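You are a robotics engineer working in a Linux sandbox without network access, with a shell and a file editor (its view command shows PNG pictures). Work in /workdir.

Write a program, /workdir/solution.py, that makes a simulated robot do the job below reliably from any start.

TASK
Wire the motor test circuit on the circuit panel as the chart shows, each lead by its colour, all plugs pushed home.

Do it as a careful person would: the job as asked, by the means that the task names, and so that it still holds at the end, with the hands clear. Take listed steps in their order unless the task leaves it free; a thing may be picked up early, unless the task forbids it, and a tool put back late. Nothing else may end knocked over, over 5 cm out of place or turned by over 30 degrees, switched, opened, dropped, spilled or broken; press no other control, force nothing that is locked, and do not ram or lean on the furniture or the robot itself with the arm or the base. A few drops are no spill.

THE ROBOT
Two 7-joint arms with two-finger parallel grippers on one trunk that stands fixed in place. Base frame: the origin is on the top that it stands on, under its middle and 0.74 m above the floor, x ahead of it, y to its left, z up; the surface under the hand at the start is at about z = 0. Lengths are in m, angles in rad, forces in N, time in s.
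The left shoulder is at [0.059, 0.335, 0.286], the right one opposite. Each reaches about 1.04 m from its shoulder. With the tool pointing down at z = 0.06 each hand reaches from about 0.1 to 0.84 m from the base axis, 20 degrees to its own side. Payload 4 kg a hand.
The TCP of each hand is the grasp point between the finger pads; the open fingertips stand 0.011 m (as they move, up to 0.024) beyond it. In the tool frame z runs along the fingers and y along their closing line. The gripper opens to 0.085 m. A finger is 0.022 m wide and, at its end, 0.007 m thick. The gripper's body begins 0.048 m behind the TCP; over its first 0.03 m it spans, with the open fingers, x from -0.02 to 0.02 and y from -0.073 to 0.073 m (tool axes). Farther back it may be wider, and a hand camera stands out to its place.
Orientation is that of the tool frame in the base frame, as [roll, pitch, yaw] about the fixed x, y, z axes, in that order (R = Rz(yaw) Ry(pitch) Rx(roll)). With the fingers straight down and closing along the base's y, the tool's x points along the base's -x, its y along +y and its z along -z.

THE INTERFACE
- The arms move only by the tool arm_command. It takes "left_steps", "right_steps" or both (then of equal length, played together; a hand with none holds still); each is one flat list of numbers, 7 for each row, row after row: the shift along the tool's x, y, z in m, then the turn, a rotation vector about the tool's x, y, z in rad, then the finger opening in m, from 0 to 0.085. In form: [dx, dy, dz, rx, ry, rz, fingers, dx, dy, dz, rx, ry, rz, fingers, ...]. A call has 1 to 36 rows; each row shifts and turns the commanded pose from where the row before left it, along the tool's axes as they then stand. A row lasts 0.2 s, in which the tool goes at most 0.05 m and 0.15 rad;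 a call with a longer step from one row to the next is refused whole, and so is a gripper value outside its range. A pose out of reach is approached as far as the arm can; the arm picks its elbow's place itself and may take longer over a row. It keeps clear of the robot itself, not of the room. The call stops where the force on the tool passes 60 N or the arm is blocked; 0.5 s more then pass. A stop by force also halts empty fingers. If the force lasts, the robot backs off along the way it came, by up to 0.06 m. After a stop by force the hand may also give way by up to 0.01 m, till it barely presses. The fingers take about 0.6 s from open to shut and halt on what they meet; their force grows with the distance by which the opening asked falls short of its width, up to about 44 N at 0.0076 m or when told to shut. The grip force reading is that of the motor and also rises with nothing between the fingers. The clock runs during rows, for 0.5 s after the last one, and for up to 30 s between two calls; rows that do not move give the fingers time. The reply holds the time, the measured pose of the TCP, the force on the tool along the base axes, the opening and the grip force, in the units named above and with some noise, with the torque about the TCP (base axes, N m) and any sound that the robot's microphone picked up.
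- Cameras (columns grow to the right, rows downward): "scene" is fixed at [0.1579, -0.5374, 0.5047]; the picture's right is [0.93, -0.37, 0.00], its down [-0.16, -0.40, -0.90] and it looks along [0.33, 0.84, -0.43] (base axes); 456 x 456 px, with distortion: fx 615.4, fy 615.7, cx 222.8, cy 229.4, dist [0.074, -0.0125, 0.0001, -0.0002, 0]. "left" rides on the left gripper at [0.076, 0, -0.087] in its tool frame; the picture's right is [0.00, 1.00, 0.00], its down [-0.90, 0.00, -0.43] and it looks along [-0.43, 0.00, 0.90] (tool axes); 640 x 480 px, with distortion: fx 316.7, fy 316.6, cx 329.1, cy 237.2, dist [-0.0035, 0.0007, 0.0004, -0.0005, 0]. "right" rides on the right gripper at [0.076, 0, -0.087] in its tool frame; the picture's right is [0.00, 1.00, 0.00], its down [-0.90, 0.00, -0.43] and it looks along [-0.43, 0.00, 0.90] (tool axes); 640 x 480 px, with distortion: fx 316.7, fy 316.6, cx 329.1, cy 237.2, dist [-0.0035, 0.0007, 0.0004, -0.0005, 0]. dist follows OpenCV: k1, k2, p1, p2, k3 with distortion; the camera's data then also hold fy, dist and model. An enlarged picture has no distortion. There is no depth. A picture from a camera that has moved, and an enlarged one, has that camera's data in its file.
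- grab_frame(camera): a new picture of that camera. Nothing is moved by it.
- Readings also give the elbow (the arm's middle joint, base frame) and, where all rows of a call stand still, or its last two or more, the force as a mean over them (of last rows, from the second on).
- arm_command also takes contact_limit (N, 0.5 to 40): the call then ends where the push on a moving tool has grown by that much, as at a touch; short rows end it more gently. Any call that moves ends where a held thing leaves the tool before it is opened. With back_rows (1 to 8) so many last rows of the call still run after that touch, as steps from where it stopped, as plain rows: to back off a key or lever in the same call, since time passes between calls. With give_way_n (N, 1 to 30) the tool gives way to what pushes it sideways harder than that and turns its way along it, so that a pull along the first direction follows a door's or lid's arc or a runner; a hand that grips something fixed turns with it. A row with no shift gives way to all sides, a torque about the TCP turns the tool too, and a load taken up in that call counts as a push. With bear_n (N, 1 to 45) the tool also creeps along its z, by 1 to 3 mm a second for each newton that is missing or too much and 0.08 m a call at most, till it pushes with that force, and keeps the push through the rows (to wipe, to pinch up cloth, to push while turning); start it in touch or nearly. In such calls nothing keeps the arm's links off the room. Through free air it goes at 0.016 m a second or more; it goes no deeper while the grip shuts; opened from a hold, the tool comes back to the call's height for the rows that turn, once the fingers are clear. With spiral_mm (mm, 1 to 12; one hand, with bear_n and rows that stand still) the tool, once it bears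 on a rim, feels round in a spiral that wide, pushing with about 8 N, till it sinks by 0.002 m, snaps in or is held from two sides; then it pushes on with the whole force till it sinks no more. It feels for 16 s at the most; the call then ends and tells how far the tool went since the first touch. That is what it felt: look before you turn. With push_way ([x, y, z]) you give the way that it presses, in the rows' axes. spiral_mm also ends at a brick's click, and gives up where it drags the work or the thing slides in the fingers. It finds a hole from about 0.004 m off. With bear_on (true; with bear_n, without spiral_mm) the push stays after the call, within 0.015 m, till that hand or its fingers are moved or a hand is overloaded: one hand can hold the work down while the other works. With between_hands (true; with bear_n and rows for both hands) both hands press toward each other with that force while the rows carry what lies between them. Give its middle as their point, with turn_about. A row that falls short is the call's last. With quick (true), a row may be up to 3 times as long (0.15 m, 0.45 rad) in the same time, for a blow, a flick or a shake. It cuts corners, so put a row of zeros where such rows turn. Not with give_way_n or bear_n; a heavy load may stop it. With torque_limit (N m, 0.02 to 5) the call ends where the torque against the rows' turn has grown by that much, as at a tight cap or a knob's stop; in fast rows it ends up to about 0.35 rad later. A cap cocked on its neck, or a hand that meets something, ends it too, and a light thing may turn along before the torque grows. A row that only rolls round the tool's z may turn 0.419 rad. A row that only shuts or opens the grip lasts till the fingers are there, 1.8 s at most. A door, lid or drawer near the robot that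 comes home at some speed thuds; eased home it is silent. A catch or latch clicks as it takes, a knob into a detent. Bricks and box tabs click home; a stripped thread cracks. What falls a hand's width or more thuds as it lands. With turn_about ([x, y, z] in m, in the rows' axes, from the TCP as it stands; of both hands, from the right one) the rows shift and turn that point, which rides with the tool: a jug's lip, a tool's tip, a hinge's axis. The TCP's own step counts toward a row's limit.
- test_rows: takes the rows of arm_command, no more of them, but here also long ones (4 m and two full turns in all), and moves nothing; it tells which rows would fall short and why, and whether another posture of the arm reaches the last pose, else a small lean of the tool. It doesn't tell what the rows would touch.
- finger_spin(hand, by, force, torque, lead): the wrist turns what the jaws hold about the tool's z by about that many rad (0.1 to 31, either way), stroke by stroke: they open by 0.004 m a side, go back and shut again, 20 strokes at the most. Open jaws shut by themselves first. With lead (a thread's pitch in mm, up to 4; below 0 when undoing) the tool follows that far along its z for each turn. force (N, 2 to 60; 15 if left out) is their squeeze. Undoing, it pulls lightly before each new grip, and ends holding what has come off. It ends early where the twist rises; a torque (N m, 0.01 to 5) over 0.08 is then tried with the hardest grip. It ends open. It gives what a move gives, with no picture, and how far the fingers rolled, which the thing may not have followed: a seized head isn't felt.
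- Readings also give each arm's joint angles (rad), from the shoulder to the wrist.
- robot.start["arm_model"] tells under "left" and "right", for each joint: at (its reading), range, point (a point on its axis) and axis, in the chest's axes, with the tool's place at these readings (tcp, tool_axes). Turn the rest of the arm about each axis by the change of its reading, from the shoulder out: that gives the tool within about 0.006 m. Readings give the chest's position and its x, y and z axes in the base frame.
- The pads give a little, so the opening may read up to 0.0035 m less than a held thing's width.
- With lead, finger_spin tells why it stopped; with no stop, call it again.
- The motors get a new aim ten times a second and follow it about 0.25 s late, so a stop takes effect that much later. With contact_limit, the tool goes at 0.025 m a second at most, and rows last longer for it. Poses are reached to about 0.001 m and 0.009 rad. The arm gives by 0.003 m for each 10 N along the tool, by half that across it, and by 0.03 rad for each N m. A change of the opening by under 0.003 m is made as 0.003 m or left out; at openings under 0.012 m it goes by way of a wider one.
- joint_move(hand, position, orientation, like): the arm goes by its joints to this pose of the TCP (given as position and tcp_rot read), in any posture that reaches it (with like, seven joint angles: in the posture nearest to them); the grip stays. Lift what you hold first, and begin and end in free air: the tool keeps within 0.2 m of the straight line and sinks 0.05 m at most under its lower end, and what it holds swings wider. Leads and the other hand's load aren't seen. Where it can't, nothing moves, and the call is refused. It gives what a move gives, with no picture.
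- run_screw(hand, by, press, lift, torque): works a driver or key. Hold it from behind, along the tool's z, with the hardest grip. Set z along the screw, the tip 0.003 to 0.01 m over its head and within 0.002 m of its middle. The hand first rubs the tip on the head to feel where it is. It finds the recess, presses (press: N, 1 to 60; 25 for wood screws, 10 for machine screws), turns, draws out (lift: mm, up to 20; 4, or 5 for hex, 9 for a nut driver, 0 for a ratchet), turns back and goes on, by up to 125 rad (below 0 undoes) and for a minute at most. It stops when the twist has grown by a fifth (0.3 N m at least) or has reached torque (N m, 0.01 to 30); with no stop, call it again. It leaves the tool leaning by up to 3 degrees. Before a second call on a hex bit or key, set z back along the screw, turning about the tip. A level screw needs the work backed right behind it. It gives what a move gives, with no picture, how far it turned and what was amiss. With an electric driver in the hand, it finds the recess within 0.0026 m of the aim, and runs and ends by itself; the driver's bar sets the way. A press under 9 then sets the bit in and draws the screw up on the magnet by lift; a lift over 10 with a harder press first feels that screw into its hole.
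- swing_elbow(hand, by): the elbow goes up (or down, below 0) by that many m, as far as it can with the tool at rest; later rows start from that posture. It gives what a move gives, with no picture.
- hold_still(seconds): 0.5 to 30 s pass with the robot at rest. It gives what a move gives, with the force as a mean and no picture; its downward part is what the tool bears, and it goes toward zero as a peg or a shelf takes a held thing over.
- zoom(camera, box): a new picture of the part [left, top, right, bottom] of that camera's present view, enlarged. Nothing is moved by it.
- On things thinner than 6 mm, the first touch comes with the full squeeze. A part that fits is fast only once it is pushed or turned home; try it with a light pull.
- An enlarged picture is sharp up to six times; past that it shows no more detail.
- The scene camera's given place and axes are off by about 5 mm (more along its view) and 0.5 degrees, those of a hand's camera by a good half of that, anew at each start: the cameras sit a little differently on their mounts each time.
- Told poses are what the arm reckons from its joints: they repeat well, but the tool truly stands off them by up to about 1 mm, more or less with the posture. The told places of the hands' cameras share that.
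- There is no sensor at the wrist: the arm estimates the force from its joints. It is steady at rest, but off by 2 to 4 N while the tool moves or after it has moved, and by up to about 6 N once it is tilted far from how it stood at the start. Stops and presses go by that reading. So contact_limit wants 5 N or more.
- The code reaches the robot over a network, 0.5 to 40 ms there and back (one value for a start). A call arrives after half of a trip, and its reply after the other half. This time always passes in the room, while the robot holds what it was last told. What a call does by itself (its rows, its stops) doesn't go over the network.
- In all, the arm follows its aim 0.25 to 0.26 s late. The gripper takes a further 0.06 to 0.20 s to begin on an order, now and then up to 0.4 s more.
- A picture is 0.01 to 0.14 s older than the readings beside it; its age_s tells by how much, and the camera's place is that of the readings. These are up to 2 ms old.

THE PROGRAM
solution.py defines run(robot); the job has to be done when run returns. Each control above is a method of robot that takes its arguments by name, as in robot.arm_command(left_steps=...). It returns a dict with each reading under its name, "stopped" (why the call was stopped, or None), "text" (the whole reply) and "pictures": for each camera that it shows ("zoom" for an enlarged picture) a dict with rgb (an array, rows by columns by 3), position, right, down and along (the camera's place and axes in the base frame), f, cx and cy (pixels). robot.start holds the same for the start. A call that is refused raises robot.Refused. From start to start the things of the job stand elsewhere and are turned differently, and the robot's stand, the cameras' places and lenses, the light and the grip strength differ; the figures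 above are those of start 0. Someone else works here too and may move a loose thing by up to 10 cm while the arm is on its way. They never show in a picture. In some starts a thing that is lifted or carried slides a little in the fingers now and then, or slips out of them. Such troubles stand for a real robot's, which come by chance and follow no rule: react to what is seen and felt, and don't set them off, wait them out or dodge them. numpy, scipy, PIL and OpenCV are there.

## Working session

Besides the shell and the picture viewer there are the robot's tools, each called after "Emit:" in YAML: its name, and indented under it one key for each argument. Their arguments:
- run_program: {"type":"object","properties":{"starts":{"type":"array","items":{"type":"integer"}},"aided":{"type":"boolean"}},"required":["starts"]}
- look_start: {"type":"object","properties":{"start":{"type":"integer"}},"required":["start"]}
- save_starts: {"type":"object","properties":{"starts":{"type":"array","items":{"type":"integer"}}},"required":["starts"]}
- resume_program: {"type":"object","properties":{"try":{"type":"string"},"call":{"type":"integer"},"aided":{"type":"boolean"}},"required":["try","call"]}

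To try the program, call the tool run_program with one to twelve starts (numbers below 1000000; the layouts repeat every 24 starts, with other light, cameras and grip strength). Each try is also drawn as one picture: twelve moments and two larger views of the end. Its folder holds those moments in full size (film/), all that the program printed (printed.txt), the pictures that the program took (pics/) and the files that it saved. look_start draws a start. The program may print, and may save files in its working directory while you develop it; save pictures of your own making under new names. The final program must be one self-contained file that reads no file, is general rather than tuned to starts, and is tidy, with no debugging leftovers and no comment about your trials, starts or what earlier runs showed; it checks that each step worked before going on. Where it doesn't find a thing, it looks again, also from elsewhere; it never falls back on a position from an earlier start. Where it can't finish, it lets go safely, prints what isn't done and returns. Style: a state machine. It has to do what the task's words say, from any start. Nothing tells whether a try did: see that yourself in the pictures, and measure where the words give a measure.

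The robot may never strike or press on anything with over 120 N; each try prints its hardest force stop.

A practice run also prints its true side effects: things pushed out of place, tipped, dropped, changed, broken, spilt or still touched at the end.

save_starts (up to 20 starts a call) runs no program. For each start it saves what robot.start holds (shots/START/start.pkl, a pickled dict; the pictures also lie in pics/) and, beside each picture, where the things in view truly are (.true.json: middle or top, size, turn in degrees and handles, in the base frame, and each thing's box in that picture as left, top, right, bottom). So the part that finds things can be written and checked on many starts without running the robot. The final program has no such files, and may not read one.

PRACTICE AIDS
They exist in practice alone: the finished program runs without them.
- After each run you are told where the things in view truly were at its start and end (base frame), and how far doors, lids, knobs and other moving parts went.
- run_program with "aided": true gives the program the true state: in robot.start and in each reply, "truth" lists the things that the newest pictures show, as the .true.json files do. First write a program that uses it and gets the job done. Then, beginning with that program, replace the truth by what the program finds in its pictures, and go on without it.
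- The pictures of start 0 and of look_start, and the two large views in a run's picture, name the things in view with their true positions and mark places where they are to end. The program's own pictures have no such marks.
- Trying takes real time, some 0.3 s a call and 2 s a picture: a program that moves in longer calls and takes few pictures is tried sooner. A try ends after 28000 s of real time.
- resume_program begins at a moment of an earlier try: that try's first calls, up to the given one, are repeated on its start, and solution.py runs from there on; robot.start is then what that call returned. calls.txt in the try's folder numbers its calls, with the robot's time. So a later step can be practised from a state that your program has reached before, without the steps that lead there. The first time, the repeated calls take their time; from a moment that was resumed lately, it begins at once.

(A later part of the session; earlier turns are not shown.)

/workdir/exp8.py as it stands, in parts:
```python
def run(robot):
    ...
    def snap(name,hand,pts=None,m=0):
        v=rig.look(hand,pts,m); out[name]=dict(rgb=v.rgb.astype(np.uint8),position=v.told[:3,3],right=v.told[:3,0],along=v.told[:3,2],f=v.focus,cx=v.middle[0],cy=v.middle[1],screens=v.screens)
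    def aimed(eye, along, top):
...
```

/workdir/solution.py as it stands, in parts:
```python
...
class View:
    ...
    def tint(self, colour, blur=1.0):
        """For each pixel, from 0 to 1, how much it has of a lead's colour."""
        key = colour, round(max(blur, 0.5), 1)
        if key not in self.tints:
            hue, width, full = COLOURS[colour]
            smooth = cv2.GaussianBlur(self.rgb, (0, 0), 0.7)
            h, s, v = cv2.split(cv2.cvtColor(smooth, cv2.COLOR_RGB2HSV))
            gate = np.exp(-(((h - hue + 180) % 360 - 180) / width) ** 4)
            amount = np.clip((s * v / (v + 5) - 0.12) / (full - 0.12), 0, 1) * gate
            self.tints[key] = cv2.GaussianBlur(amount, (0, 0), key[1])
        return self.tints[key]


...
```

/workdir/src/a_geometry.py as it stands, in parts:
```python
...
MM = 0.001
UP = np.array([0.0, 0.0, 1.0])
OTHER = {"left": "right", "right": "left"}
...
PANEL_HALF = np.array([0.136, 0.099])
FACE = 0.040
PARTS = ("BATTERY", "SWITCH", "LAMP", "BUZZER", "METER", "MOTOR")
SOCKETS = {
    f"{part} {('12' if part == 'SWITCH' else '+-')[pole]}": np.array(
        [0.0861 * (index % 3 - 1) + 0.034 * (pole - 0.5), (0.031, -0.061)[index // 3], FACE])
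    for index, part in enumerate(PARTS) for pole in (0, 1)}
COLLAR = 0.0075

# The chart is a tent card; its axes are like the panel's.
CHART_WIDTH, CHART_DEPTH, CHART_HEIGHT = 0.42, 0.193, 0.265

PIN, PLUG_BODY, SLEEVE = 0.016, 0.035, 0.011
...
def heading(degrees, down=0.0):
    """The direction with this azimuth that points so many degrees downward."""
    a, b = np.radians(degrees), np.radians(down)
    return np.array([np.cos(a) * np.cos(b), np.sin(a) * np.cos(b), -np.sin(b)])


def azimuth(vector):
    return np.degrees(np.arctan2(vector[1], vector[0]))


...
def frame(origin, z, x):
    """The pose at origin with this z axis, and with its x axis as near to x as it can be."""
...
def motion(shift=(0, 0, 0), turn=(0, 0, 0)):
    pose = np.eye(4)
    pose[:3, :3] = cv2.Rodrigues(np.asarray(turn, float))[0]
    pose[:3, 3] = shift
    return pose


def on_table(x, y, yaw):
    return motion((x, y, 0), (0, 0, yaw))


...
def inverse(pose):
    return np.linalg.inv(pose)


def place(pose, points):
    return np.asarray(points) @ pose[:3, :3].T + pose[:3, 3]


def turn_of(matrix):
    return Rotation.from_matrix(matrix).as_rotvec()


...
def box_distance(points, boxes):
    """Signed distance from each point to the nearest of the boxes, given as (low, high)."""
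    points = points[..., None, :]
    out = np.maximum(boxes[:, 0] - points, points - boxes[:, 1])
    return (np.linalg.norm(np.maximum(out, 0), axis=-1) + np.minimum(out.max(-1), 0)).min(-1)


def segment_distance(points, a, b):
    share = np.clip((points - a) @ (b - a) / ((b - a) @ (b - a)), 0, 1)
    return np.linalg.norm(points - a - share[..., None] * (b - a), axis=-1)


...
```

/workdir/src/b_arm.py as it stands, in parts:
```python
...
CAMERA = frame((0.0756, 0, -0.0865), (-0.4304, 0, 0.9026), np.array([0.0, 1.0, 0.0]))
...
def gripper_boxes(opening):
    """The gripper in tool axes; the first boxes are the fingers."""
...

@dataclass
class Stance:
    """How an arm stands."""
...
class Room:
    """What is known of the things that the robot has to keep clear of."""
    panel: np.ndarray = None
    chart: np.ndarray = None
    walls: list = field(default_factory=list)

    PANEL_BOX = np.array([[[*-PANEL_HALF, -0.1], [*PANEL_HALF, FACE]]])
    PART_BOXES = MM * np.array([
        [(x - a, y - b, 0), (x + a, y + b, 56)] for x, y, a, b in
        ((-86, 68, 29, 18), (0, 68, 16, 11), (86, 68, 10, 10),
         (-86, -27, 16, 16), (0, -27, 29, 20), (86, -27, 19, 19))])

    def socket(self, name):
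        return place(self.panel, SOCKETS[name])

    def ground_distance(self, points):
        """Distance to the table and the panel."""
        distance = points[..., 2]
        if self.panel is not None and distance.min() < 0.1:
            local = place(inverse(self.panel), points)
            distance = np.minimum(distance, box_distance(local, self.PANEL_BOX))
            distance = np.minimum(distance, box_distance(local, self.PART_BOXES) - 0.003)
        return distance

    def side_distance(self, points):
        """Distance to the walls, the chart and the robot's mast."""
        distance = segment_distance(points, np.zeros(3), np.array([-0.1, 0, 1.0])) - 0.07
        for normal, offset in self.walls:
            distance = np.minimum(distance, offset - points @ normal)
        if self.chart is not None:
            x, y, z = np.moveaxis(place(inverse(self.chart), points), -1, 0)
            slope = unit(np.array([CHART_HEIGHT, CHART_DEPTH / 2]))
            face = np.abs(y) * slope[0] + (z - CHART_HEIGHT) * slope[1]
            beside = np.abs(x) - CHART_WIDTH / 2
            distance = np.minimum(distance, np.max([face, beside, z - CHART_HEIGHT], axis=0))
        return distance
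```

View /workdir/tmp/a.png

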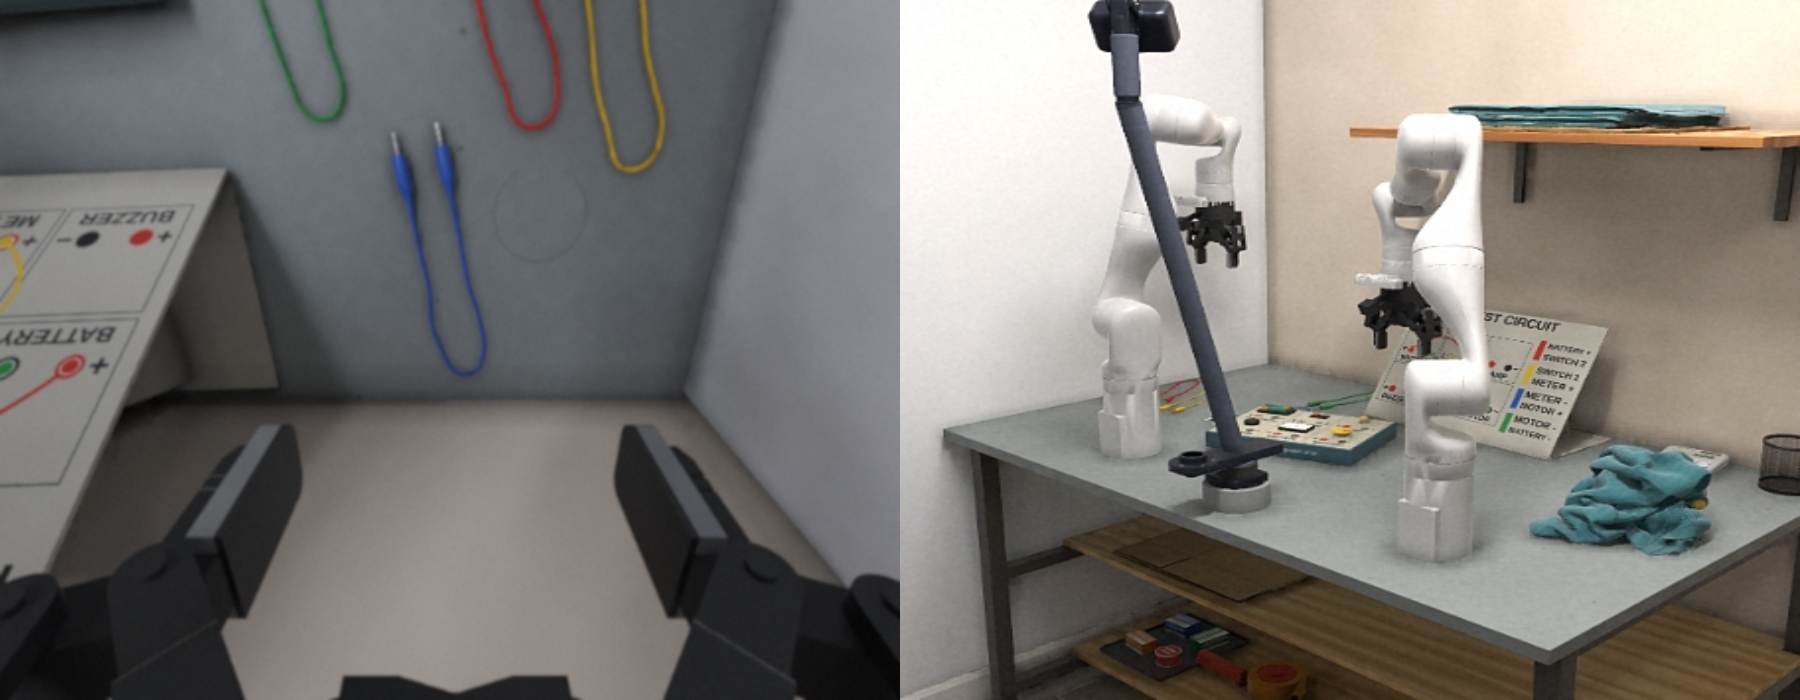

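```bash
cd /workdir && python - <<'E'
s=open('src/a_geometry.py').read()
s=s.replace('''# The chart is a tent card; its axes are like the panel's.
CHART_WIDTH, CHART_DEPTH, CHART_HEIGHT = 0.42, 0.193, 0.265
''','''# Middle and half size of the part that belongs to each pair of sockets.
PART_PLACES = MM * np.array([(-86, 68, 30, 17), (0, 68, 16, 10), (86, 68, 8, 8),
                             (-86, -24, 13, 13), (0, -24, 27, 18), (86, -24, 17, 17)])

# The chart is a leaning card with a drawing of the panel; its origin is under its middle.
CHART_WIDTH, CHART_LENGTH, CHART_SLOPE = 0.42, 0.30, np.radians(62)
DRAWING_MIDDLE, DRAWING_SCALE = np.array([-0.0592, 0.1442, 0]), 1.106
''').replace("COLLAR = 0.0075\n\n# Middle","COLLAR = 0.0075\n# Middle")
open('src/a_geometry.py','w').write(s)
s=open('src/b_arm.py').read()
a=s.index("@dataclass\nclass Room")
s=s[:a]+'''PANEL_BOX = np.array([[[*-PANEL_HALF, -0.1], [*PANEL_HALF, FACE]]])
PART_BOXES = np.array([[(x - a, y - b, 0), (x + a, y + b, FACE + 0.016)] for x, y, a, b in PART_PLACES])
CHART_FACE = motion(turn=(CHART_SLOPE, 0, 0))
PANEL_FACE = motion(FACE * UP)


@dataclass
class Room:
    """What is known of the things that the robot has to keep clear of."""
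    panel: np.ndarray = None
    chart: np.ndarray = None
    walls: dict = field(default_factory=dict)

    def socket(self, name):
        return place(self.panel, SOCKETS[name])

    def wall_distance(self, name, points):
        normal, offset = self.walls[name]
        return offset - points @ normal

    def ground_distance(self, points):
        """Distance to the table and the panel."""
        distance = points[..., 2]
        if self.panel is not None and distance.min() < 0.14:
            local = place(inverse(self.panel), points)
            distance = np.minimum(distance, box_distance(local, PANEL_BOX))
            distance = np.minimum(distance, box_distance(local, PART_BOXES) - 0.003)
        return distance

    def chart_distance(self, points):
        local = place(inverse(self.chart @ CHART_FACE), points)
        above = points[..., 2] - CHART_LENGTH * np.sin(CHART_SLOPE)
        return np.max([local[..., 2], np.abs(local[..., 0]) - CHART_WIDTH / 2, above], axis=0)

    def side_distance(self, points):
        """Distance to the robot's mast, the chart, the walls and the shelf on the back wall."""
        distances = [segment_distance(points, np.zeros(3), np.array([-0.13, 0, 1.0])) - 0.06]
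        distances += [self.wall_distance(name, points) for name in self.walls]
        if self.chart is not None:
            distances.append(self.chart_distance(points))
        if len(self.walls) == 2:
            beyond = np.array([self.wall_distance("back", points) - 0.31, 0.63 - points[..., 2],
                               0.52 - self.wall_distance("left", points)])
            distances.append(np.linalg.norm(np.maximum(beyond, 0), axis=0) + np.minimum(beyond.max(0), 0))
        return np.min(distances, axis=0)


'''
open('src/b_arm.py','w').write(s)
E
cat > src/c_vision.py <<'E'
# ---------------------------------------------------------------- pictures

# Hue, half the range of hue, and saturation of each lead.
COLOURS = {"red": (2, 19, 0.62), "yellow": (46, 19, 0.68), "green": (134, 22, 0.5), "blue": (222, 17, 0.6)}


class Camera:
    """A camera at one place, and the boxes that hide things from it."""

    def __init__(self, pose, screens, focus=317.0, middle=(329, 237), size=(640, 480)):
        self.pose, self.screens = pose, screens
        self.focus, self.middle, self.size = focus, np.array(middle), np.array(size)

    @property
    def eye(self):
        return self.pose[:3, 3]

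    def project(self, points):
        seen = (points - self.eye) @ self.pose[:3, :3]
        return self.middle + self.focus * seen[..., :2] / np.maximum(seen[..., 2:], MM)

    def at_height(self, pixels, height):
        flat = (pixels - self.middle) / self.focus
        ray = np.concatenate([flat, np.ones_like(flat[..., :1])], -1) @ self.pose[:3, :3].T
        return self.eye + ray * (height - self.eye[2]) / np.minimum(ray[..., 2:], -0.01)

    def pixel_size(self, point):
        return np.maximum((point - self.eye) @ self.pose[:3, 2], 0.02) / self.focus

    def shows(self, points):
        """Which of the points are in the picture and not hidden."""
        pixels = self.project(points)
        seen = ((pixels > 1) & (pixels < self.size - 2)).all(-1)
        for pose, boxes in self.screens:
            eye = place(inverse(pose), self.eye)
            rays = place(inverse(pose), points) - eye + 1e-9
            for low, high in boxes - eye:
                if (low > 0).any() or (high < 0).any():
                    a, b = low / rays, high / rays
                    enter, leave = np.minimum(a, b).max(-1), np.maximum(a, b).min(-1)
                    seen &= (enter > leave) | (enter > 1) | (leave < 0)
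        return seen


class View(Camera):
    """A picture with its camera; mount corrects the camera's told place."""

    def __init__(self, picture, mount, screens):
        self.rgb = picture["rgb"].astype(np.float32)
        self.told = frame(picture["position"], picture["along"], np.array(picture["right"]))
        super().__init__(self.told @ mount, screens, picture["f"], (picture["cx"], picture["cy"]),
                         self.rgb.shape[1::-1])
        self.whiteness = self.rgb.min(-1)
        self.tints = {}

    def sample(self, image, points):
        """The image's values at rows and columns of points; zero outside the picture."""
        return cv2.remap(image, self.project(points).astype(np.float32), None, cv2.INTER_LINEAR)

    def in_sight(self):
        """For each pixel, whether it looks past the grippers."""
        pixels = np.stack(np.meshgrid(*(np.arange(2, n, 5.0) for n in self.size)), -1)
        flat = (pixels - self.middle) / self.focus
        points = place(self.pose, 0.2 * np.concatenate([flat, np.ones_like(flat[..., :1])], -1))
        return cv2.resize(self.shows(points).astype(np.float32), tuple(self.size))

    def tint(self, colour, blur=1.0):
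        """For each pixel, from 0 to 1, how much it has of a lead's colour."""
        if colour not in self.tints:
            hue, width, full = COLOURS[colour]
            smooth = cv2.GaussianBlur(self.rgb, (0, 0), 0.7)
            h, s, v = cv2.split(cv2.cvtColor(smooth, cv2.COLOR_RGB2HSV))
            gate = np.exp(-np.square(np.square(((h - hue + 180) % 360 - 180) / width)))
            self.tints[colour] = np.clip((s * v / (v + 5) - 0.12) / (full - 0.12), 0, 1) * gate
        return cv2.GaussianBlur(self.tints[colour], (0, 0), max(blur, 0.5))


def grid(xs, ys):
    x, y = np.meshgrid(xs, ys)
    return np.stack([x, y, np.zeros_like(x)], -1)


# ---------------------------------------------------------------- walls, panel and chart

def find_wall(view, facing, offsets, span):
    """The straight foot of a wall as (normal, offset), or None.

    It lies across the azimuth facing, somewhere within offsets, and is looked for within span.
    """
    distances = np.arange(*offsets, 0.003)
    points = grid(distances, np.arange(*span, 0.006))
    sight, best = view.in_sight(), (0.035, None)
    for direction in facing + np.arange(-6, 6.1, 0.75):
        line = place(on_table(0, 0, np.radians(direction)), points)
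        shade = np.log(view.sample(view.rgb, line) + 5)
        step = shade[:, 3:] - shade[:, :-3]
        seen = view.sample(sight, line) > 0.99
        seen = seen[:, 3:] & seen[:, :-3]
        usable = seen.sum(0) > 22
        if usable.any():
            step = np.nanmedian(np.where(seen[..., None], step, np.nan)[:, usable], axis=0)
            strength = np.abs(step.mean(1)) + 4 * step.std(1)
            if strength.max() > best[0]:
                best = strength.max(), (heading(direction), distances[:-3][usable][strength.argmax()])
    return best[1]


class Pattern:
    """The light and dark places of a flat face that is fixed to a thing on the table."""

    STEP = 0.003

    def __init__(self, face, low, high, marks):
        self.face = face
        self.points = grid(*(np.arange(a, b, self.STEP) for a, b in zip(low, high)))
        fine = grid(*(np.arange(3 * n) * MM + a - MM for a, n in zip(low, self.points.shape[1::-1])))
        shade = np.full(fine.shape[:2], 0.62, np.float32)
        for x, y, half_x, half_y, value in marks:
            shade[(np.abs(fine[..., 0] - x) < half_x) & (np.abs(fine[..., 1] - y) < half_y)] = value
        shade = cv2.resize(shade, self.points.shape[1::-1], interpolation=cv2.INTER_AREA)
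        self.detail = self.detail_of(shade, np.ones_like(shade))

    @staticmethod
    def detail_of(shade, seen):
        sharp, soft = (cv2.GaussianBlur(shade * seen, (0, 0), blur)
                       / (cv2.GaussianBlur(seen, (0, 0), blur) + 1e-6) for blur in (0.9, 6))
        return (sharp / (soft + 1e-6) - 1) * seen

    def search(self, view, poses, reach):
        """The best match and its pose, sliding within the face by up to reach from each pose."""
        low, high = self.points[0, 0, :2] - reach, self.points[-1, -1, :2] + reach
        points = grid(*(np.arange(a, b + MM, self.STEP) for a, b in zip(low, high)))
        blur = 0.4 * self.STEP / view.pixel_size(poses[len(poses) // 2][:3, 3])
        image = np.dstack([cv2.GaussianBlur(view.whiteness, (0, 0), max(blur, 0.5)), view.in_sight()])
        best = -1, None
        for pose in poses:
            shade, seen = cv2.split(view.sample(image, place(pose @ self.face, points)))
            detail = self.detail_of(shade, (seen > 0.99).astype(np.float32))
            detail += 0.01 * np.resize(np.float32([1, -1, 0]), detail.shape)
            match = cv2.matchTemplate(detail, self.detail, cv2.TM_CCOEFF_NORMED)
            row, column = np.unravel_index(match.argmax(), match.shape)
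            if match.max() > best[0]:
                slide = self.face[:3, :3] @ (points[row, column] - self.points[0, 0])
                best = match.max(), pose @ motion(slide * (1, 1, 0))
        return best


def drawing_marks(middle, scale):
    """The sockets and the names under them, as they stand on the panel and on the chart."""
    marks = [(x, y, 0.0066, 0.0066, 0.6 if "SWITCH" in name else 0.3) for name, (x, y, _) in SOCKETS.items()]
    marks += [(x, (0.012, -0.080)[index // 3], 0.0045 * len(part), 0.005, 0.65)
              for index, (part, (x, *_)) in enumerate(zip(PARTS, PART_PLACES))]
    return [(middle[0] + scale * x, middle[1] + scale * y, scale * a, scale * b, value)
            for x, y, a, b, value in marks]


PANEL_PATTERN = Pattern(PANEL_FACE, -PANEL_HALF - 0.008, PANEL_HALF + 0.008, [
    (0, 0, *PANEL_HALF, 0.4), (0, 0, *PANEL_HALF - 0.003, 1), *drawing_marks((0, 0), 1),
    *((*part, 0.3) for part in PART_PLACES), (*PART_PLACES[4] - (0, 0, 0.003, 0.003), 1.3)])
CHART_PATTERN = Pattern(CHART_FACE, (-0.21, 0.01), (0.21, 0.255), [
    (0, 0.15, 0.22, 0.15, 1), *drawing_marks(DRAWING_MIDDLE, DRAWING_SCALE),
    *((0.101, y, 0.0064, 0.0224, 0.25) for y in 0.058 + 0.0573 * np.arange(4)),
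    *((0.155, y, 0.04, 0.006, 0.65) for y in 0.046 + 0.028 * np.arange(8))])


def find_discs(view, face, middles, radius, reach=0.005):
    """Where the discs that should be near these middles on a face are in the picture; NaN if unsure."""
    step = 0.25 * MM
    count = int((radius + reach) / step) + 9
    patch = grid(*[np.arange(-count, count + 1) * step] * 2)
    out = (np.linalg.norm(patch, axis=-1) - radius) / (0.55 * MM)
    kernel = out * np.exp(-out ** 2 / 2)
    kernel = np.where(kernel > 0, kernel / kernel[kernel > 0].sum(), -kernel / kernel[kernel < 0].sum())
    ring = np.array([heading(a) for a in range(0, 360, 10)]) * [[[radius - MM]], [[radius + MM]]]
    found = np.full((len(middles), 2), np.nan)
    for index, middle in enumerate(middles):
        if not view.shows(place(face, middle + ring[1])).all():
            continue
        shade = view.sample(view.whiteness, place(face, middle + patch))
        fit = cv2.filter2D(shade, -1, kernel)
        near = np.where(np.linalg.norm(patch, axis=-1) < reach, fit, -np.inf)
        row, column = np.unravel_index(near.argmax(), near.shape)
        spot = middle + patch[row, column]
        for axis, (a, b, c) in enumerate((fit[row, column - 1:column + 2], fit[row - 1:row + 2, column])):
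            spot[axis] += step * np.clip((c - a) / (4 * b - 2 * a - 2 * c + 1e-6), -1, 1)
        inner, outer = view.sample(view.whiteness, place(face, spot + ring))
        if (outer - inner).min() > 0.05 * np.median(outer) and outer.min() > 0.7 * np.median(outer):
            found[index] = view.project(place(face, spot))
    return found


def fit_pose(view, pose, points, pixels):
    """The pose on the table that brings a thing's points to these pixels; None if they disagree."""
    good = ~np.isnan(pixels[:, 0])
    if good.sum() < 3 or np.ptp(points[good], axis=0).max() < 0.05:
        return None
    size = view.pixel_size(pose[:3, 3]) / MM

    def misses(change):
        return size * (view.project(place(pose @ on_table(*change), points[good])) - pixels[good]).ravel()

    fit = least_squares(misses, np.zeros(3), loss="soft_l1", f_scale=0.5, x_scale=0.01)
    return pose @ on_table(*fit.x) if np.median(np.abs(fit.fun)) < 0.9 else None


SOCKET_POINTS = np.array(list(SOCKETS.values()))
DOT_POINTS = DRAWING_MIDDLE + DRAWING_SCALE * SOCKET_POINTS * (1, 1, 0)


def turned(pose, degrees):
    return [pose @ on_table(0, 0, np.radians(each)) for each in degrees]


def search_panel(view, near=None):
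    """The panel's rough pose from anywhere on the table or from near a pose, or None."""
    if near is None:
        _, near = PANEL_PATTERN.search(view, turned(on_table(0.3, 0.05, -np.pi / 2), range(-60, 61, 5)),
                                       (0.4, 0.33))
    match, pose = PANEL_PATTERN.search(view, turned(near, np.arange(-3, 3.1, 1)), 0.021)
    return pose if match > 0.4 else None


def panel_collars(view, pose):
    return find_discs(view, pose, SOCKET_POINTS, COLLAR)


def locate_panel(view, last=None):
    """The panel's exact pose from its sockets, or None."""
    if last is not None:
        pose = fit_pose(view, last, SOCKET_POINTS, panel_collars(view, last))
        if pose is not None:
            return pose
    rough = search_panel(view)
    return None if rough is None else fit_pose(view, rough, SOCKET_POINTS, panel_collars(view, rough))


def search_chart(view):
    """The chart's rough pose, or None."""
    poses = [on_table(0, 0, np.radians(yaw)) @ motion((0, offset, 0))
             for yaw in range(-110, -69, 5) for offset in np.arange(0.34, 0.66, 0.012)]
    _, near = CHART_PATTERN.search(view, poses, (0.45, 0.003))
    poses = [pose @ motion((0, offset, 0)) for pose in turned(near, np.arange(-4, 4.1, 1))
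             for offset in np.arange(-0.012, 0.0121, 0.003)]
    match, pose = CHART_PATTERN.search(view, poses, (0.021, 0.003))
    return pose if match > 0.35 else None


def read_chart(view, chart):
    """For each lead's colour the names of its two sockets, or None.

    A socket in use is drawn as a dot of the lead's colour with a light ring round it.
    """
    face = chart @ CHART_FACE
    circle = np.array([heading(a) for a in range(0, 360, 15)])
    spots = grid(*[np.arange(-0.005, 0.0051, 0.0005)] * 2).reshape(-1, 1, 3)
    tints = {colour: view.tint(colour) for colour in COLOURS}
    wiring = {colour: [] for colour in COLOURS}
    for name, dot in zip(SOCKETS, DOT_POINTS):
        if not view.shows(place(face, dot + 0.007 * circle)).all():
            return None
        core, ring, rim, card = (view.sample(view.whiteness, place(face, dot + spots + radius * circle))
                                 for radius in (0.003, 0.0054, 0.0071, 0.0095))
        best = (card - rim - core).mean(1).argmax()
        if np.median(ring[best] - core[best]) > 0.2 * np.median(card[best]):
            inside = place(face, dot + spots[best] + 0.002 * circle)[None]
            amounts = {colour: view.sample(tint, inside).mean() for colour, tint in tints.items()}
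            colour = max(amounts, key=amounts.get)
            if amounts[colour] < 0.4:
                return None
            wiring[colour].append(name)
    return wiring if all(len(ends) == 2 for ends in wiring.values()) else None


def calibrate(sightings, panel):
    """The hands' camera mounts and the panel's pose from (hand, view, collar pixels) sightings."""
    def unpack(x):
        mounts = {hand: motion(x[6 * i:6 * i + 3], x[6 * i + 3:6 * i + 6]) for i, hand in enumerate(OTHER)}
        return mounts, panel @ on_table(*x[12:])

    def misses(x):
        mounts, pose = unpack(x)
        out = [0.2 * x[:12] / np.tile(np.repeat([0.003, 0.006], 3), 2)]
        for hand, view, pixels in sightings:
            view.pose, good = view.told @ mounts[hand], ~np.isnan(pixels[:, 0])
            points = place(pose, SOCKET_POINTS[good])
            out.append(((view.project(points) - pixels[good]) * view.pixel_size(points)[:, None] / MM).ravel())
        return np.concatenate(out)

    fit = least_squares(misses, np.zeros(15), loss="soft_l1", f_scale=0.4, x_scale=0.003)
    return (*unpack(fit.x), np.sqrt(np.mean(fit.fun[12:] ** 2)))


E
cat > tmp/t1.py <<'E'
import pickle,sys,json,time,glob
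exec(''.join(open(f).read() for f in sorted(glob.glob('src/[abc]*.py'))))
np.set_printoptions(precision=3,suppress=True,linewidth=200)
def tp(s,h):
    T=motion(s[h+'_position']); T[:3,:3]=Rotation.from_euler('xyz',s[h+'_tcp_rot']).as_matrix(); return T
def err(p,q):
    if p is None: return None
    d=inverse(q)@p; return np.r_[d[:2,3]*1000,azimuth(d[:3,0])].round(1)
def truth(T):
    return on_table(*T['circuit panel']['centre'][:2],np.radians(T['circuit panel']['yaw'])),on_table(*T['wiring chart']['centre'][:2],np.radians(T['wiring chart']['yaw']))@motion((0,-0.0965,0))
if __name__=='__main__':
  for i in range(24):
    s=pickle.load(open(f'shots/{i}/start.pkl','rb'))
    T={t['name']:t for c in('left','right','scene') for t in json.load(open(f'shots/{i}/pics/000_{c}.true.json'))['things']}
    P,C=truth(T); sc=[(tp(s,h),gripper_boxes(0.085)) for h in OTHER]
    L,R=(View(s['pictures'][h],np.eye(4),sc) for h in OTHER); t=time.time()
    lw=find_wall(L,90,(0.38,1.0),(-0.62,-0.1)); bw=find_wall(L,0,(0.55,0.95),(lw[1]-0.35,lw[1]-0.02)) if lw else None
    print(i,[w and (round(azimuth(w[0]),1),round(w[1],3)) for w in(lw,bw)],'chartx %.3f'%C[0,3],err(search_panel(R),P),err(search_chart(R),C),'%.1fs'%(time.time()-t))
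  for r in('010_start19','010_start5','010_start11'):
    out,tr=pickle.load(open(f'runs/{r}/views.pkl','rb')); P,C=truth({t['name']:t for t in tr})
    V={k:View(v,np.eye(4),v['screens']) for k,v in out.items()}
    c=search_chart(V['chart']); print(r,err(c,C),read_chart(V['chart'],c))
    S=[]
    for k,v in V.items():
        if k.startswith('cal'):
            p=search_panel(v,P); px=panel_collars(v,p); S.append((k[4:-1],v,px)); print(k,err(p,P),(~np.isnan(px[:,0])).sum())
    m,p,rms=calibrate(S,P); print(err(p,P),rms,[(m[h][:3,3]*1000,np.degrees(turn_of(m[h][:3,:3]))) for h in m])
    for k in('s_left','s_right','w_left','w_right'):
        v=View(out[k],m[k[2:]],out[k]['screens']); print(k,err(locate_panel(v),p))
E
python tmp/t1.py 2>&1 | sed 's/np.float64//g'
```

```text
0 [((90.0), (0.689)), ((2.3), (0.724))] chartx 0.501 [-2.7 -0.7  0. ] [-1.5  1.5  0. ] 1.7s
1 [((96.0), (0.416)), ((0.8), (0.649))] chartx 0.459 [-6.8  0.7  1. ] [-5.   4.1 -0. ] 1.6s
2 [((93.8), (0.452)), ((3.0), (0.724))] chartx 0.502 [-2.  3.  0.] [ 3.9  6.2 -0. ] 1.6s
3 [((90.0), (0.68)), ((-2.3), (0.682))] chartx 0.512 [-2.7 -1.3  0. ] [0.4 1.  1. ] 1.6s
4 [((90.8), (0.428)), None] chartx 0.446 [0.6 3.8 1. ] [ 0.5  2.8 -0. ] 1.6s
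5 [((90.8), (0.434)), ((-0.8), (0.652))] chartx 0.445 [0.9 2.9 1. ] [3.2 5.1 0. ] 1.6s
6 [((96.0), (0.536)), ((2.3), (0.676))] chartx 0.448 [-3.  -1.7  1. ] [-1.3  3.3  0. ] 1.6s
7 [((90.8), (0.389)), ((0.8), (0.703))] chartx 0.494 [ 1.3 -3.2 -0. ] None 1.6s
8 [((90.0), (0.692)), ((-0.8), (0.703))] chartx 0.511 [-0.1 -2.2  0. ] [-0.3  0.5  0. ] 1.6s
9 [((90.0), (0.794)), ((-4.5), (0.649))] chartx 0.499 [2.4 2.3 1. ] [1.3 2.2 0. ] 1.6s
10 [((90.0), (0.44)), None] chartx 0.454 [ 0. -1.  0.] [1.  0.5 0. ] 1.6s
11 [((89.2), (0.449)), ((0.0), (0.655))] chartx 0.446 [ 1.9 -2.9  0. ] [ 2.7 -0.3  1. ] 1.6s
12 [((90.0), (0.695)), ((0.0), (0.7))] chartx 0.502 [ 1.   5.6 -0. ] [-1.4  8.2 -1. ] 1.7s
13 [((84.0), (0.485)), ((0.0), (0.661))] chartx 0.454 [-1.8 -0.6 -1. ] [ 1.3  1.8 -0. ] 1.7s
14 [((90.8), (0.686)), ((-3.0), (0.679))] chartx 0.506 [ 5.  2. -0.] [6.  1.5 1. ] 1.6s
15 [((92.2), (0.443)), ((0.0), (0.706))] chartx 0.495 [-3.1 -0.   0. ] [-2.3  2.2  0. ] 1.7s
16 [((90.0), (0.737)), ((0.8), (0.664))] chartx 0.449 [2.7 0.3 0. ] [2.3 3.5 1. ] 1.7s
17 [((86.2), (0.434)), ((0.8), (0.667))] chartx 0.464 [-1. -0.  1.] [ 0.  -0.7  0. ] 1.7s
18 [((84.8), (0.437)), ((0.8), (0.721))] chartx 0.508 [-3.5 -1.3 -1. ] [0.7 0.5 0. ] 1.6s
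19 [((96.0), (0.533)), ((-4.5), (0.685))] chartx 0.503 [0.8 2.7 0. ] [0.4 4.1 1. ] 1.6s
20 [((89.2), (0.692)), ((1.5), (0.664))] chartx 0.455 [-0.   0.1  0. ] [ 2.4  2.6 -0. ] 1.6s
21 [((89.2), (0.386)), ((3.7), (0.661))] chartx 0.445 [2.7 4.8 1. ] [ 0.5  4.1 -0. ] 1.6s
22 [((93.8), (0.584)), ((1.5), (0.718))] chartx 0.513 [ 0.8 -1.6  0. ] [ 2.  -2.7  0. ] 1.7s
23 [((90.0), (0.443)), ((-0.8), (0.649))] chartx 0.451 [-2.1  0.1 -0. ] [-1.3  0.3  0. ] 1.7s
010_start19 [0.4 7.1 1. ] None
cal_right0 [-3.1  2.9  1. ] 12
cal_right1 [3. 0. 0.] 10
cal_right2 [ 3. -3.  0.] 8
cal_left0 [-0.1  3.   1. ] 10
cal_left1 [ 0. -3.  0.] 8
cal_left2 [-3. -3.  0.] 8
[-0.5 -0.2  0.1] 0.8016163147116141 [(array([-2.304, -1.893, -2.797]), array([-0.245,  0.249, -0.107])), (array([-0.082, -0.491, -4.603]), array([ 0.343, -0.113,  0.213]))]
s_left [-3.   1.5  0.2]
s_right [ 1.8 -1.8 -0.2]
w_left [2.1 3.3 0.9]
w_right [ 0.4  0.8 -0.1]
010_start5 [ 0.3  6.6 -1. ] None
cal_right0 [-0.1  3.   1. ] 10
cal_right1 [ 0. -3. -0.] 9
cal_right2 [-3. -3. -0.] 7
cal_left0 [ 0. -3. -0.] 9
cal_left1 [0. 0. 1.] 8
cal_left2 [ 0.1 -3.   1. ] 10
[ 0.2 -0.8  0.9] 0.851479645750689 [(array([-2.226,  0.285, -1.297]), array([-0.101,  0.252, -0.009])), (array([ 0.439, -3.583, -3.982]), array([-0.631,  0.322, -0.475]))]
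s_left [ 1.3  1.3 -0.1]
s_right [-1.1  3.7  0.2]
w_left [ 0.3  1.3 -0.1]
w_right [-0.8 -2.   0.2]
010_start11 [ 2.7 -0.3  1. ] {'red': ['BATTERY +', 'SWITCH 2'], 'yellow': ['SWITCH 1', 'METER +'], 'green': ['BATTERY -', 'MOTOR -'], 'blue': ['METER -', 'MOTOR +']}
cal_right0 [ 3.1 -2.9  1. ] 12
cal_right1 [0. 0. 1.] 11
cal_right2 [0. 3. 0.] 10
cal_left0 [-0.1  3.   1. ] 11
cal_left1 [ 0. -3.  0.] 10
cal_left2 [-3. -3.  0.] 8
[1.3 0.3 0.2] 1.3207865695824559 [(array([ -5.526, -13.359,  -6.377]), array([-2.508,  0.707, -0.117])), (array([ 0.785,  3.01 , -2.144]), array([-0.084, -0.135,  0.053]))]
s_left [-12.1   2.7  -1.1]
s_right [ 1.7 -1.3 -0. ]
w_left [-3.2 -2.2  0.5]
w_right [ 0.2  1.5 -0. ]
```

```bash
cd /workdir && cat > tmp/t2.py <<'E'
exec(open('tmp/t1.py').read().split("if __name__")[0])
for r in('010_start19','010_start5','010_start11'):
    out,tr=pickle.load(open(f'runs/{r}/views.pkl','rb')); P,C=truth({t['name']:t for t in tr})
    V={k:View(v,np.eye(4),v['screens']) for k,v in out.items()}
    S=[]
    for k,v in V.items():
        if k.startswith('cal'):
            p=search_panel(v,P); px=panel_collars(v,p); S.append((k[4:-1],v,px))
            g=~np.isnan(px[:,0]); K=np.array([[v.focus,0,v.middle[0]],[0,v.focus,v.middle[1]],[0,0,1]])
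            ok,rv,tv=cv2.solvePnP(SOCKET_POINTS[g],px[g],K,None); pr=cv2.projectPoints(SOCKET_POINTS[g],rv,tv,K,None)[0][:,0]
            Cam=P@inverse(motion(tv.ravel(),rv.ravel())); d=inverse(v.told)@Cam
            tool=v.screens[0 if 'left' in k else 1][0]; e=inverse(tool@CAMERA)@v.told
            print(k,'pnp rms mm %.3f'%(np.sqrt(((pr-px[g])**2).mean())*v.pixel_size(P[:3,3])*1000),d[:3,3]*1000,np.degrees(turn_of(d[:3,:3])),'told-tool',(e[:3,3]*1000).round(1),np.degrees(turn_of(e[:3,:3])).round(2))
    m,p,rms=calibrate(S,P)
    for h,v,px in S:
        g=~np.isnan(px[:,0]); d=place(inverse(p),v.at_height(px[g],FACE))-SOCKET_POINTS[g]; print(h,(d.mean(0)*1000).round(2),(d.std(0)*1000).round(2))
E
python tmp/t2.py; cat runs/010_start19/calls.txt | tr '\n' ';'; cat runs/010_start19/pics/00[89]*.json
```

```text
cal_right0 pnp rms mm 0.035 [-0.702 -2.126 -4.574] [-0.105  0.019  0.196] told-tool [-1.  -1.  -0.2] [0.04 0.05 0.08]
cal_right1 pnp rms mm 0.041 [-1.148 -3.823 -4.628] [-0.326  0.094  0.244] told-tool [-0.7  0.1 -0.1] [ 0.07 -0.05  0.02]
cal_right2 pnp rms mm 0.017 [-2.877 -2.88  -4.486] [-0.049  0.212  0.327] told-tool [ 0.8  0.2 -0.2] [ 0.02 -0.07 -0.02]
cal_left0 pnp rms mm 0.039 [-1.549  1.496 -1.351] [ 0.158 -0.125  0.101] told-tool [ 0.4 -2.5 -0.7] [ 0.02  0.03 -0.04]
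cal_left1 pnp rms mm 0.019 [ 0.235  1.159 -1.932] [ 0.368 -0.037  0.124] told-tool [-1.5 -1.2 -0.4] [-0.07 -0.06  0.01]
cal_left2 pnp rms mm 0.025 [-0.448 -0.636 -2.045] [ 0.444 -0.129  0.07 ] told-tool [-0.8  1.   0.2] [-0.09  0.04 -0.07]
right [ 0.63 -0.41 -0.  ] [0.17 0.19 0.  ]
right [ 0.24  0.15 -0.  ] [0.18 0.26 0.  ]
right [ 1.49  0.02 -0.  ] [0.17 0.1  0.  ]
left [-1.13  0.8  -0.  ] [0.34 0.35 0.  ]
left [-0.56 -0.18 -0.  ] [0.32 0.35 0.  ]
left [-1.44 -0.11 -0.  ] [0.18 0.16 0.  ]
cal_right0 pnp rms mm 0.032 [ 1.741 -0.642 -3.633] [ 0.088 -0.088  0.546] told-tool [-0.   0.3 -0.3] [ 0.05  0.02 -0.03]
cal_right1 pnp rms mm 0.031 [ 2.263 -0.596 -3.429] [-0.139 -0.099  0.512] told-tool [ 1.  -0.7 -0.6] [ 0.03  0.02 -0.03]
cal_right2 pnp rms mm 0.016 [ 2.809  0.082 -3.318] [0.081 0.013 0.559] told-tool [-0.3 -1.3 -0.6] [ 0.02  0.02 -0.06]
cal_left0 pnp rms mm 0.036 [ 1.566 -0.22  -1.517] [-0.224 -0.057  0.629] told-tool [-1.5 -0.3  0.4] [-0.02  0.06 -0.07]
cal_left1 pnp rms mm 0.020 [-1.424 -0.588 -2.085] [0.025 0.024 0.683] told-tool [1.2 0.5 0.6] [ 0.01 -0.04 -0.03]
cal_left2 pnp rms mm 0.035 [-2.669  1.116 -1.228] [-0.003  0.034  0.668] told-tool [ 0.9 -1.3  0. ] [ 0.02  0.02 -0.1 ]
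right [-0.63  1.29 -0.  ] [0.28 0.27 0.  ]
right [-0.4   0.29 -0.  ] [0.19 0.26 0.  ]
right [-1.38  0.2  -0.  ] [0.08 0.34 0.  ]
left [ 0.72 -1.49 -0.  ] [0.16 0.22 0.  ]
left [ 0.5  -0.66 -0.  ] [0.12 0.19 0.  ]
left [ 0.61 -0.14 -0.  ] [0.13 0.21 0.  ]
cal_right0 pnp rms mm 0.030 [ 2.628  0.934 -2.127] [-0.505 -0.147  0.255] told-tool [-1.3 -0.6 -0.2] [ 0.05 -0.01  0.07]
cal_right1 pnp rms mm 0.037 [ 0.702 -1.175 -2.805] [-0.54  -0.147  0.232] told-tool [-0.1  0.5 -0. ] [-0.04  0.01 -0.03]
cal_right2 pnp rms mm 0.020 [-1.135  1.685 -1.783] [-0.428 -0.215  0.236] told-tool [ 1.1 -0.5 -0.6] [-0.03  0.07 -0.02]
cal_left0 pnp rms mm 0.044 [-1.561  0.052 -5.921] [-0.256 -0.156  0.239] told-tool [-0.8 -2.3 -0.8] [ 0.01  0.01 -0.08]
cal_left1 pnp rms mm 0.017 [-1.098 -1.339 -6.697] [-0.118 -0.08   0.211] told-tool [-1.7 -0.1  0.2] [-0.03  0.03  0.03]
cal_left2 pnp rms mm 0.030 [-3.254 -1.843 -6.64 ] [-0.038 -0.098  0.191] told-tool [0.9 1.2 0.1] [ 0.07 -0.04  0.01]
right [ 0.56  0.07 -0.  ] [0.13 0.09 0.  ]
right [ 0.53  0.15 -0.  ] [0.14 0.15 0.  ]
right [ 0.73  0.58 -0.  ] [0.13 0.04 0.  ]
left [-2.74 -0.41 -0.  ] [0.94 0.85 0.  ]
left [-1.5  -0.79 -0.  ] [0.74 0.61 0.  ]
left [-2.   -1.71 -0.  ] [0.76 0.5  0.  ]
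1 1.7 s arm_command;2 1.7 s zoom;3 3.7 s arm_command;4 3.7 s zoom;5 5.6 s arm_command;6 5.6 s zoom;7 7.9 s arm_command;8 7.9 s zoom;9 11.4 s arm_command;10 11.5 s zoom;11 15.0 s arm_command;12 15.0 s zoom;13 17.1 s arm_command;14 20.6 s arm_command;15 20.6 s zoom;16 24.2 s arm_command;17 24.2 s zoom;18 27.7 s arm_command;19 27.7 s zoom;20 31.3 s arm_command;21 31.3 s zoom;22 33.5 s arm_command;23 33.5 s zoom;{"position": [0.2951, 0.168, 0.3105], "right": [0.0042, 1.0, 0.0027], "down": [0.9775, -0.0048, 0.2106], "along": [0.2106, 0.0018, -0.9776], "f": 678.9, "cx": 306.9, "cy": 359.7, "age_s": 0.116}
```

```bash
cd /workdir && cat > tmp/t2.py <<'E'
exec(open('tmp/t1.py').read().split("if __name__")[0])
for r in('010_start19','010_start5','010_start11'):
  for k_ in(1,0.5,0,-0.5,-1):
    out,tr=pickle.load(open(f'runs/{r}/views.pkl','rb')); P,C=truth({t['name']:t for t in tr})
    V={k:View(v,np.eye(4),v['screens']) for k,v in out.items()}
    S=[]
    for k,v in V.items():
        if k.startswith('cal'):
            p=search_panel(v,P); px=panel_collars(v,p); S.append((k[4:-1],v,px))
            tool=v.screens[0 if 'left' in k else 1][0]@CAMERA
            v.told[:3,3]=k_*v.told[:3,3]+(1-k_)*tool[:3,3]
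    m,p,rms=calibrate(S,P); print(r,k_,rms,[(m[h][:3,3]*1000,np.degrees(turn_of(m[h][:3,:3]))) for h in m])
E
python tmp/t2.py
```

```text
010_start19 1 0.8016163147116141 [(array([-2.304, -1.893, -2.797]), array([-0.245,  0.249, -0.107])), (array([-0.082, -0.491, -4.603]), array([ 0.343, -0.113,  0.213]))]
010_start19 0.5 0.3521648869790456 [(array([-2.246, -1.564, -2.385]), array([-0.045,  0.161, -0.108])), (array([-0.647, -2.04 , -4.674]), array([ 0.061, -0.058,  0.088]))]
010_start19 0 0.13012617345789554 [(array([-1.828, -0.604, -2.023]), array([0.254, 0.006, 0.098])), (array([-1.963, -3.886, -4.798]), array([-0.279,  0.129,  0.196]))]
010_start19 -0.5 0.5576224619342974 [(array([-1.585,  0.147, -1.655]), array([ 0.536, -0.11 ,  0.188])), (array([-2.945, -5.624, -4.962]), array([-0.592,  0.259,  0.202]))]
010_start19 -1 1.0439895034266402 [(array([-1.518,  0.309, -1.187]), array([ 0.731, -0.232,  0.309])), (array([-3.213, -6.584, -5.069]), array([-0.752,  0.254,  0.241]))]
010_start5 1 0.851479645750689 [(array([-2.226,  0.285, -1.297]), array([-0.101,  0.252, -0.009])), (array([ 0.439, -3.583, -3.982]), array([-0.631,  0.322, -0.475]))]
010_start5 0.5 0.44299986712141537 [(array([-2.092,  0.26 , -1.205]), array([-0.051,  0.291, -0.022])), (array([ 1.33 , -2.785, -4.053]), array([-0.374,  0.187, -0.376]))]
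010_start5 0 0.1495943811947796 [(array([-2.008, -0.285, -1.223]), array([-0.116,  0.262,  0.286])), (array([ 2.402, -0.904, -3.969]), array([ 0.075, -0.025,  0.078]))]
010_start5 -0.5 0.40604767433634653 [(array([-1.832, -0.423, -1.352]), array([-0.105,  0.238,  0.604])), (array([ 3.172,  0.394, -4.043]), array([ 0.385, -0.211,  0.53 ]))]
010_start5 -1 0.8833819320576812 [(array([-1.041, -0.612, -1.299]), array([-0.082,  0.214,  0.424])), (array([ 3.573,  1.083, -4.243]), array([ 0.589, -0.272,  0.466]))]
010_start11 1 1.3207865695824559 [(array([ -5.526, -13.359,  -6.377]), array([-2.508,  0.707, -0.117])), (array([ 0.785,  3.01 , -2.144]), array([-0.084, -0.135,  0.053]))]
010_start11 0.5 0.7460389676773996 [(array([-4.407, -7.767, -6.619]), array([-1.383,  0.412, -0.155])), (array([ 0.736,  2.471, -2.28 ]), array([-0.14 , -0.128, -0.013]))]
010_start11 0 0.25304794113568657 [(array([-2.839, -2.955, -6.672]), array([-0.42 ,  0.031, -0.076])), (array([ 0.763,  1.474, -2.374]), array([-0.298, -0.149, -0.001]))]
010_start11 -0.5 0.293273190727527 [(array([-1.777, -0.216, -6.669]), array([ 0.17 , -0.258,  0.066])), (array([ 0.54 ,  0.505, -2.476]), array([-0.47 , -0.111,  0.026]))]
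010_start11 -1 0.7835150023210077 [(array([-1.161,  4.172, -6.792]), array([ 1.061, -0.472,  0.128])), (array([ 0.619, -0.516, -2.489]), array([-0.637, -0.11 , -0.013]))]
```

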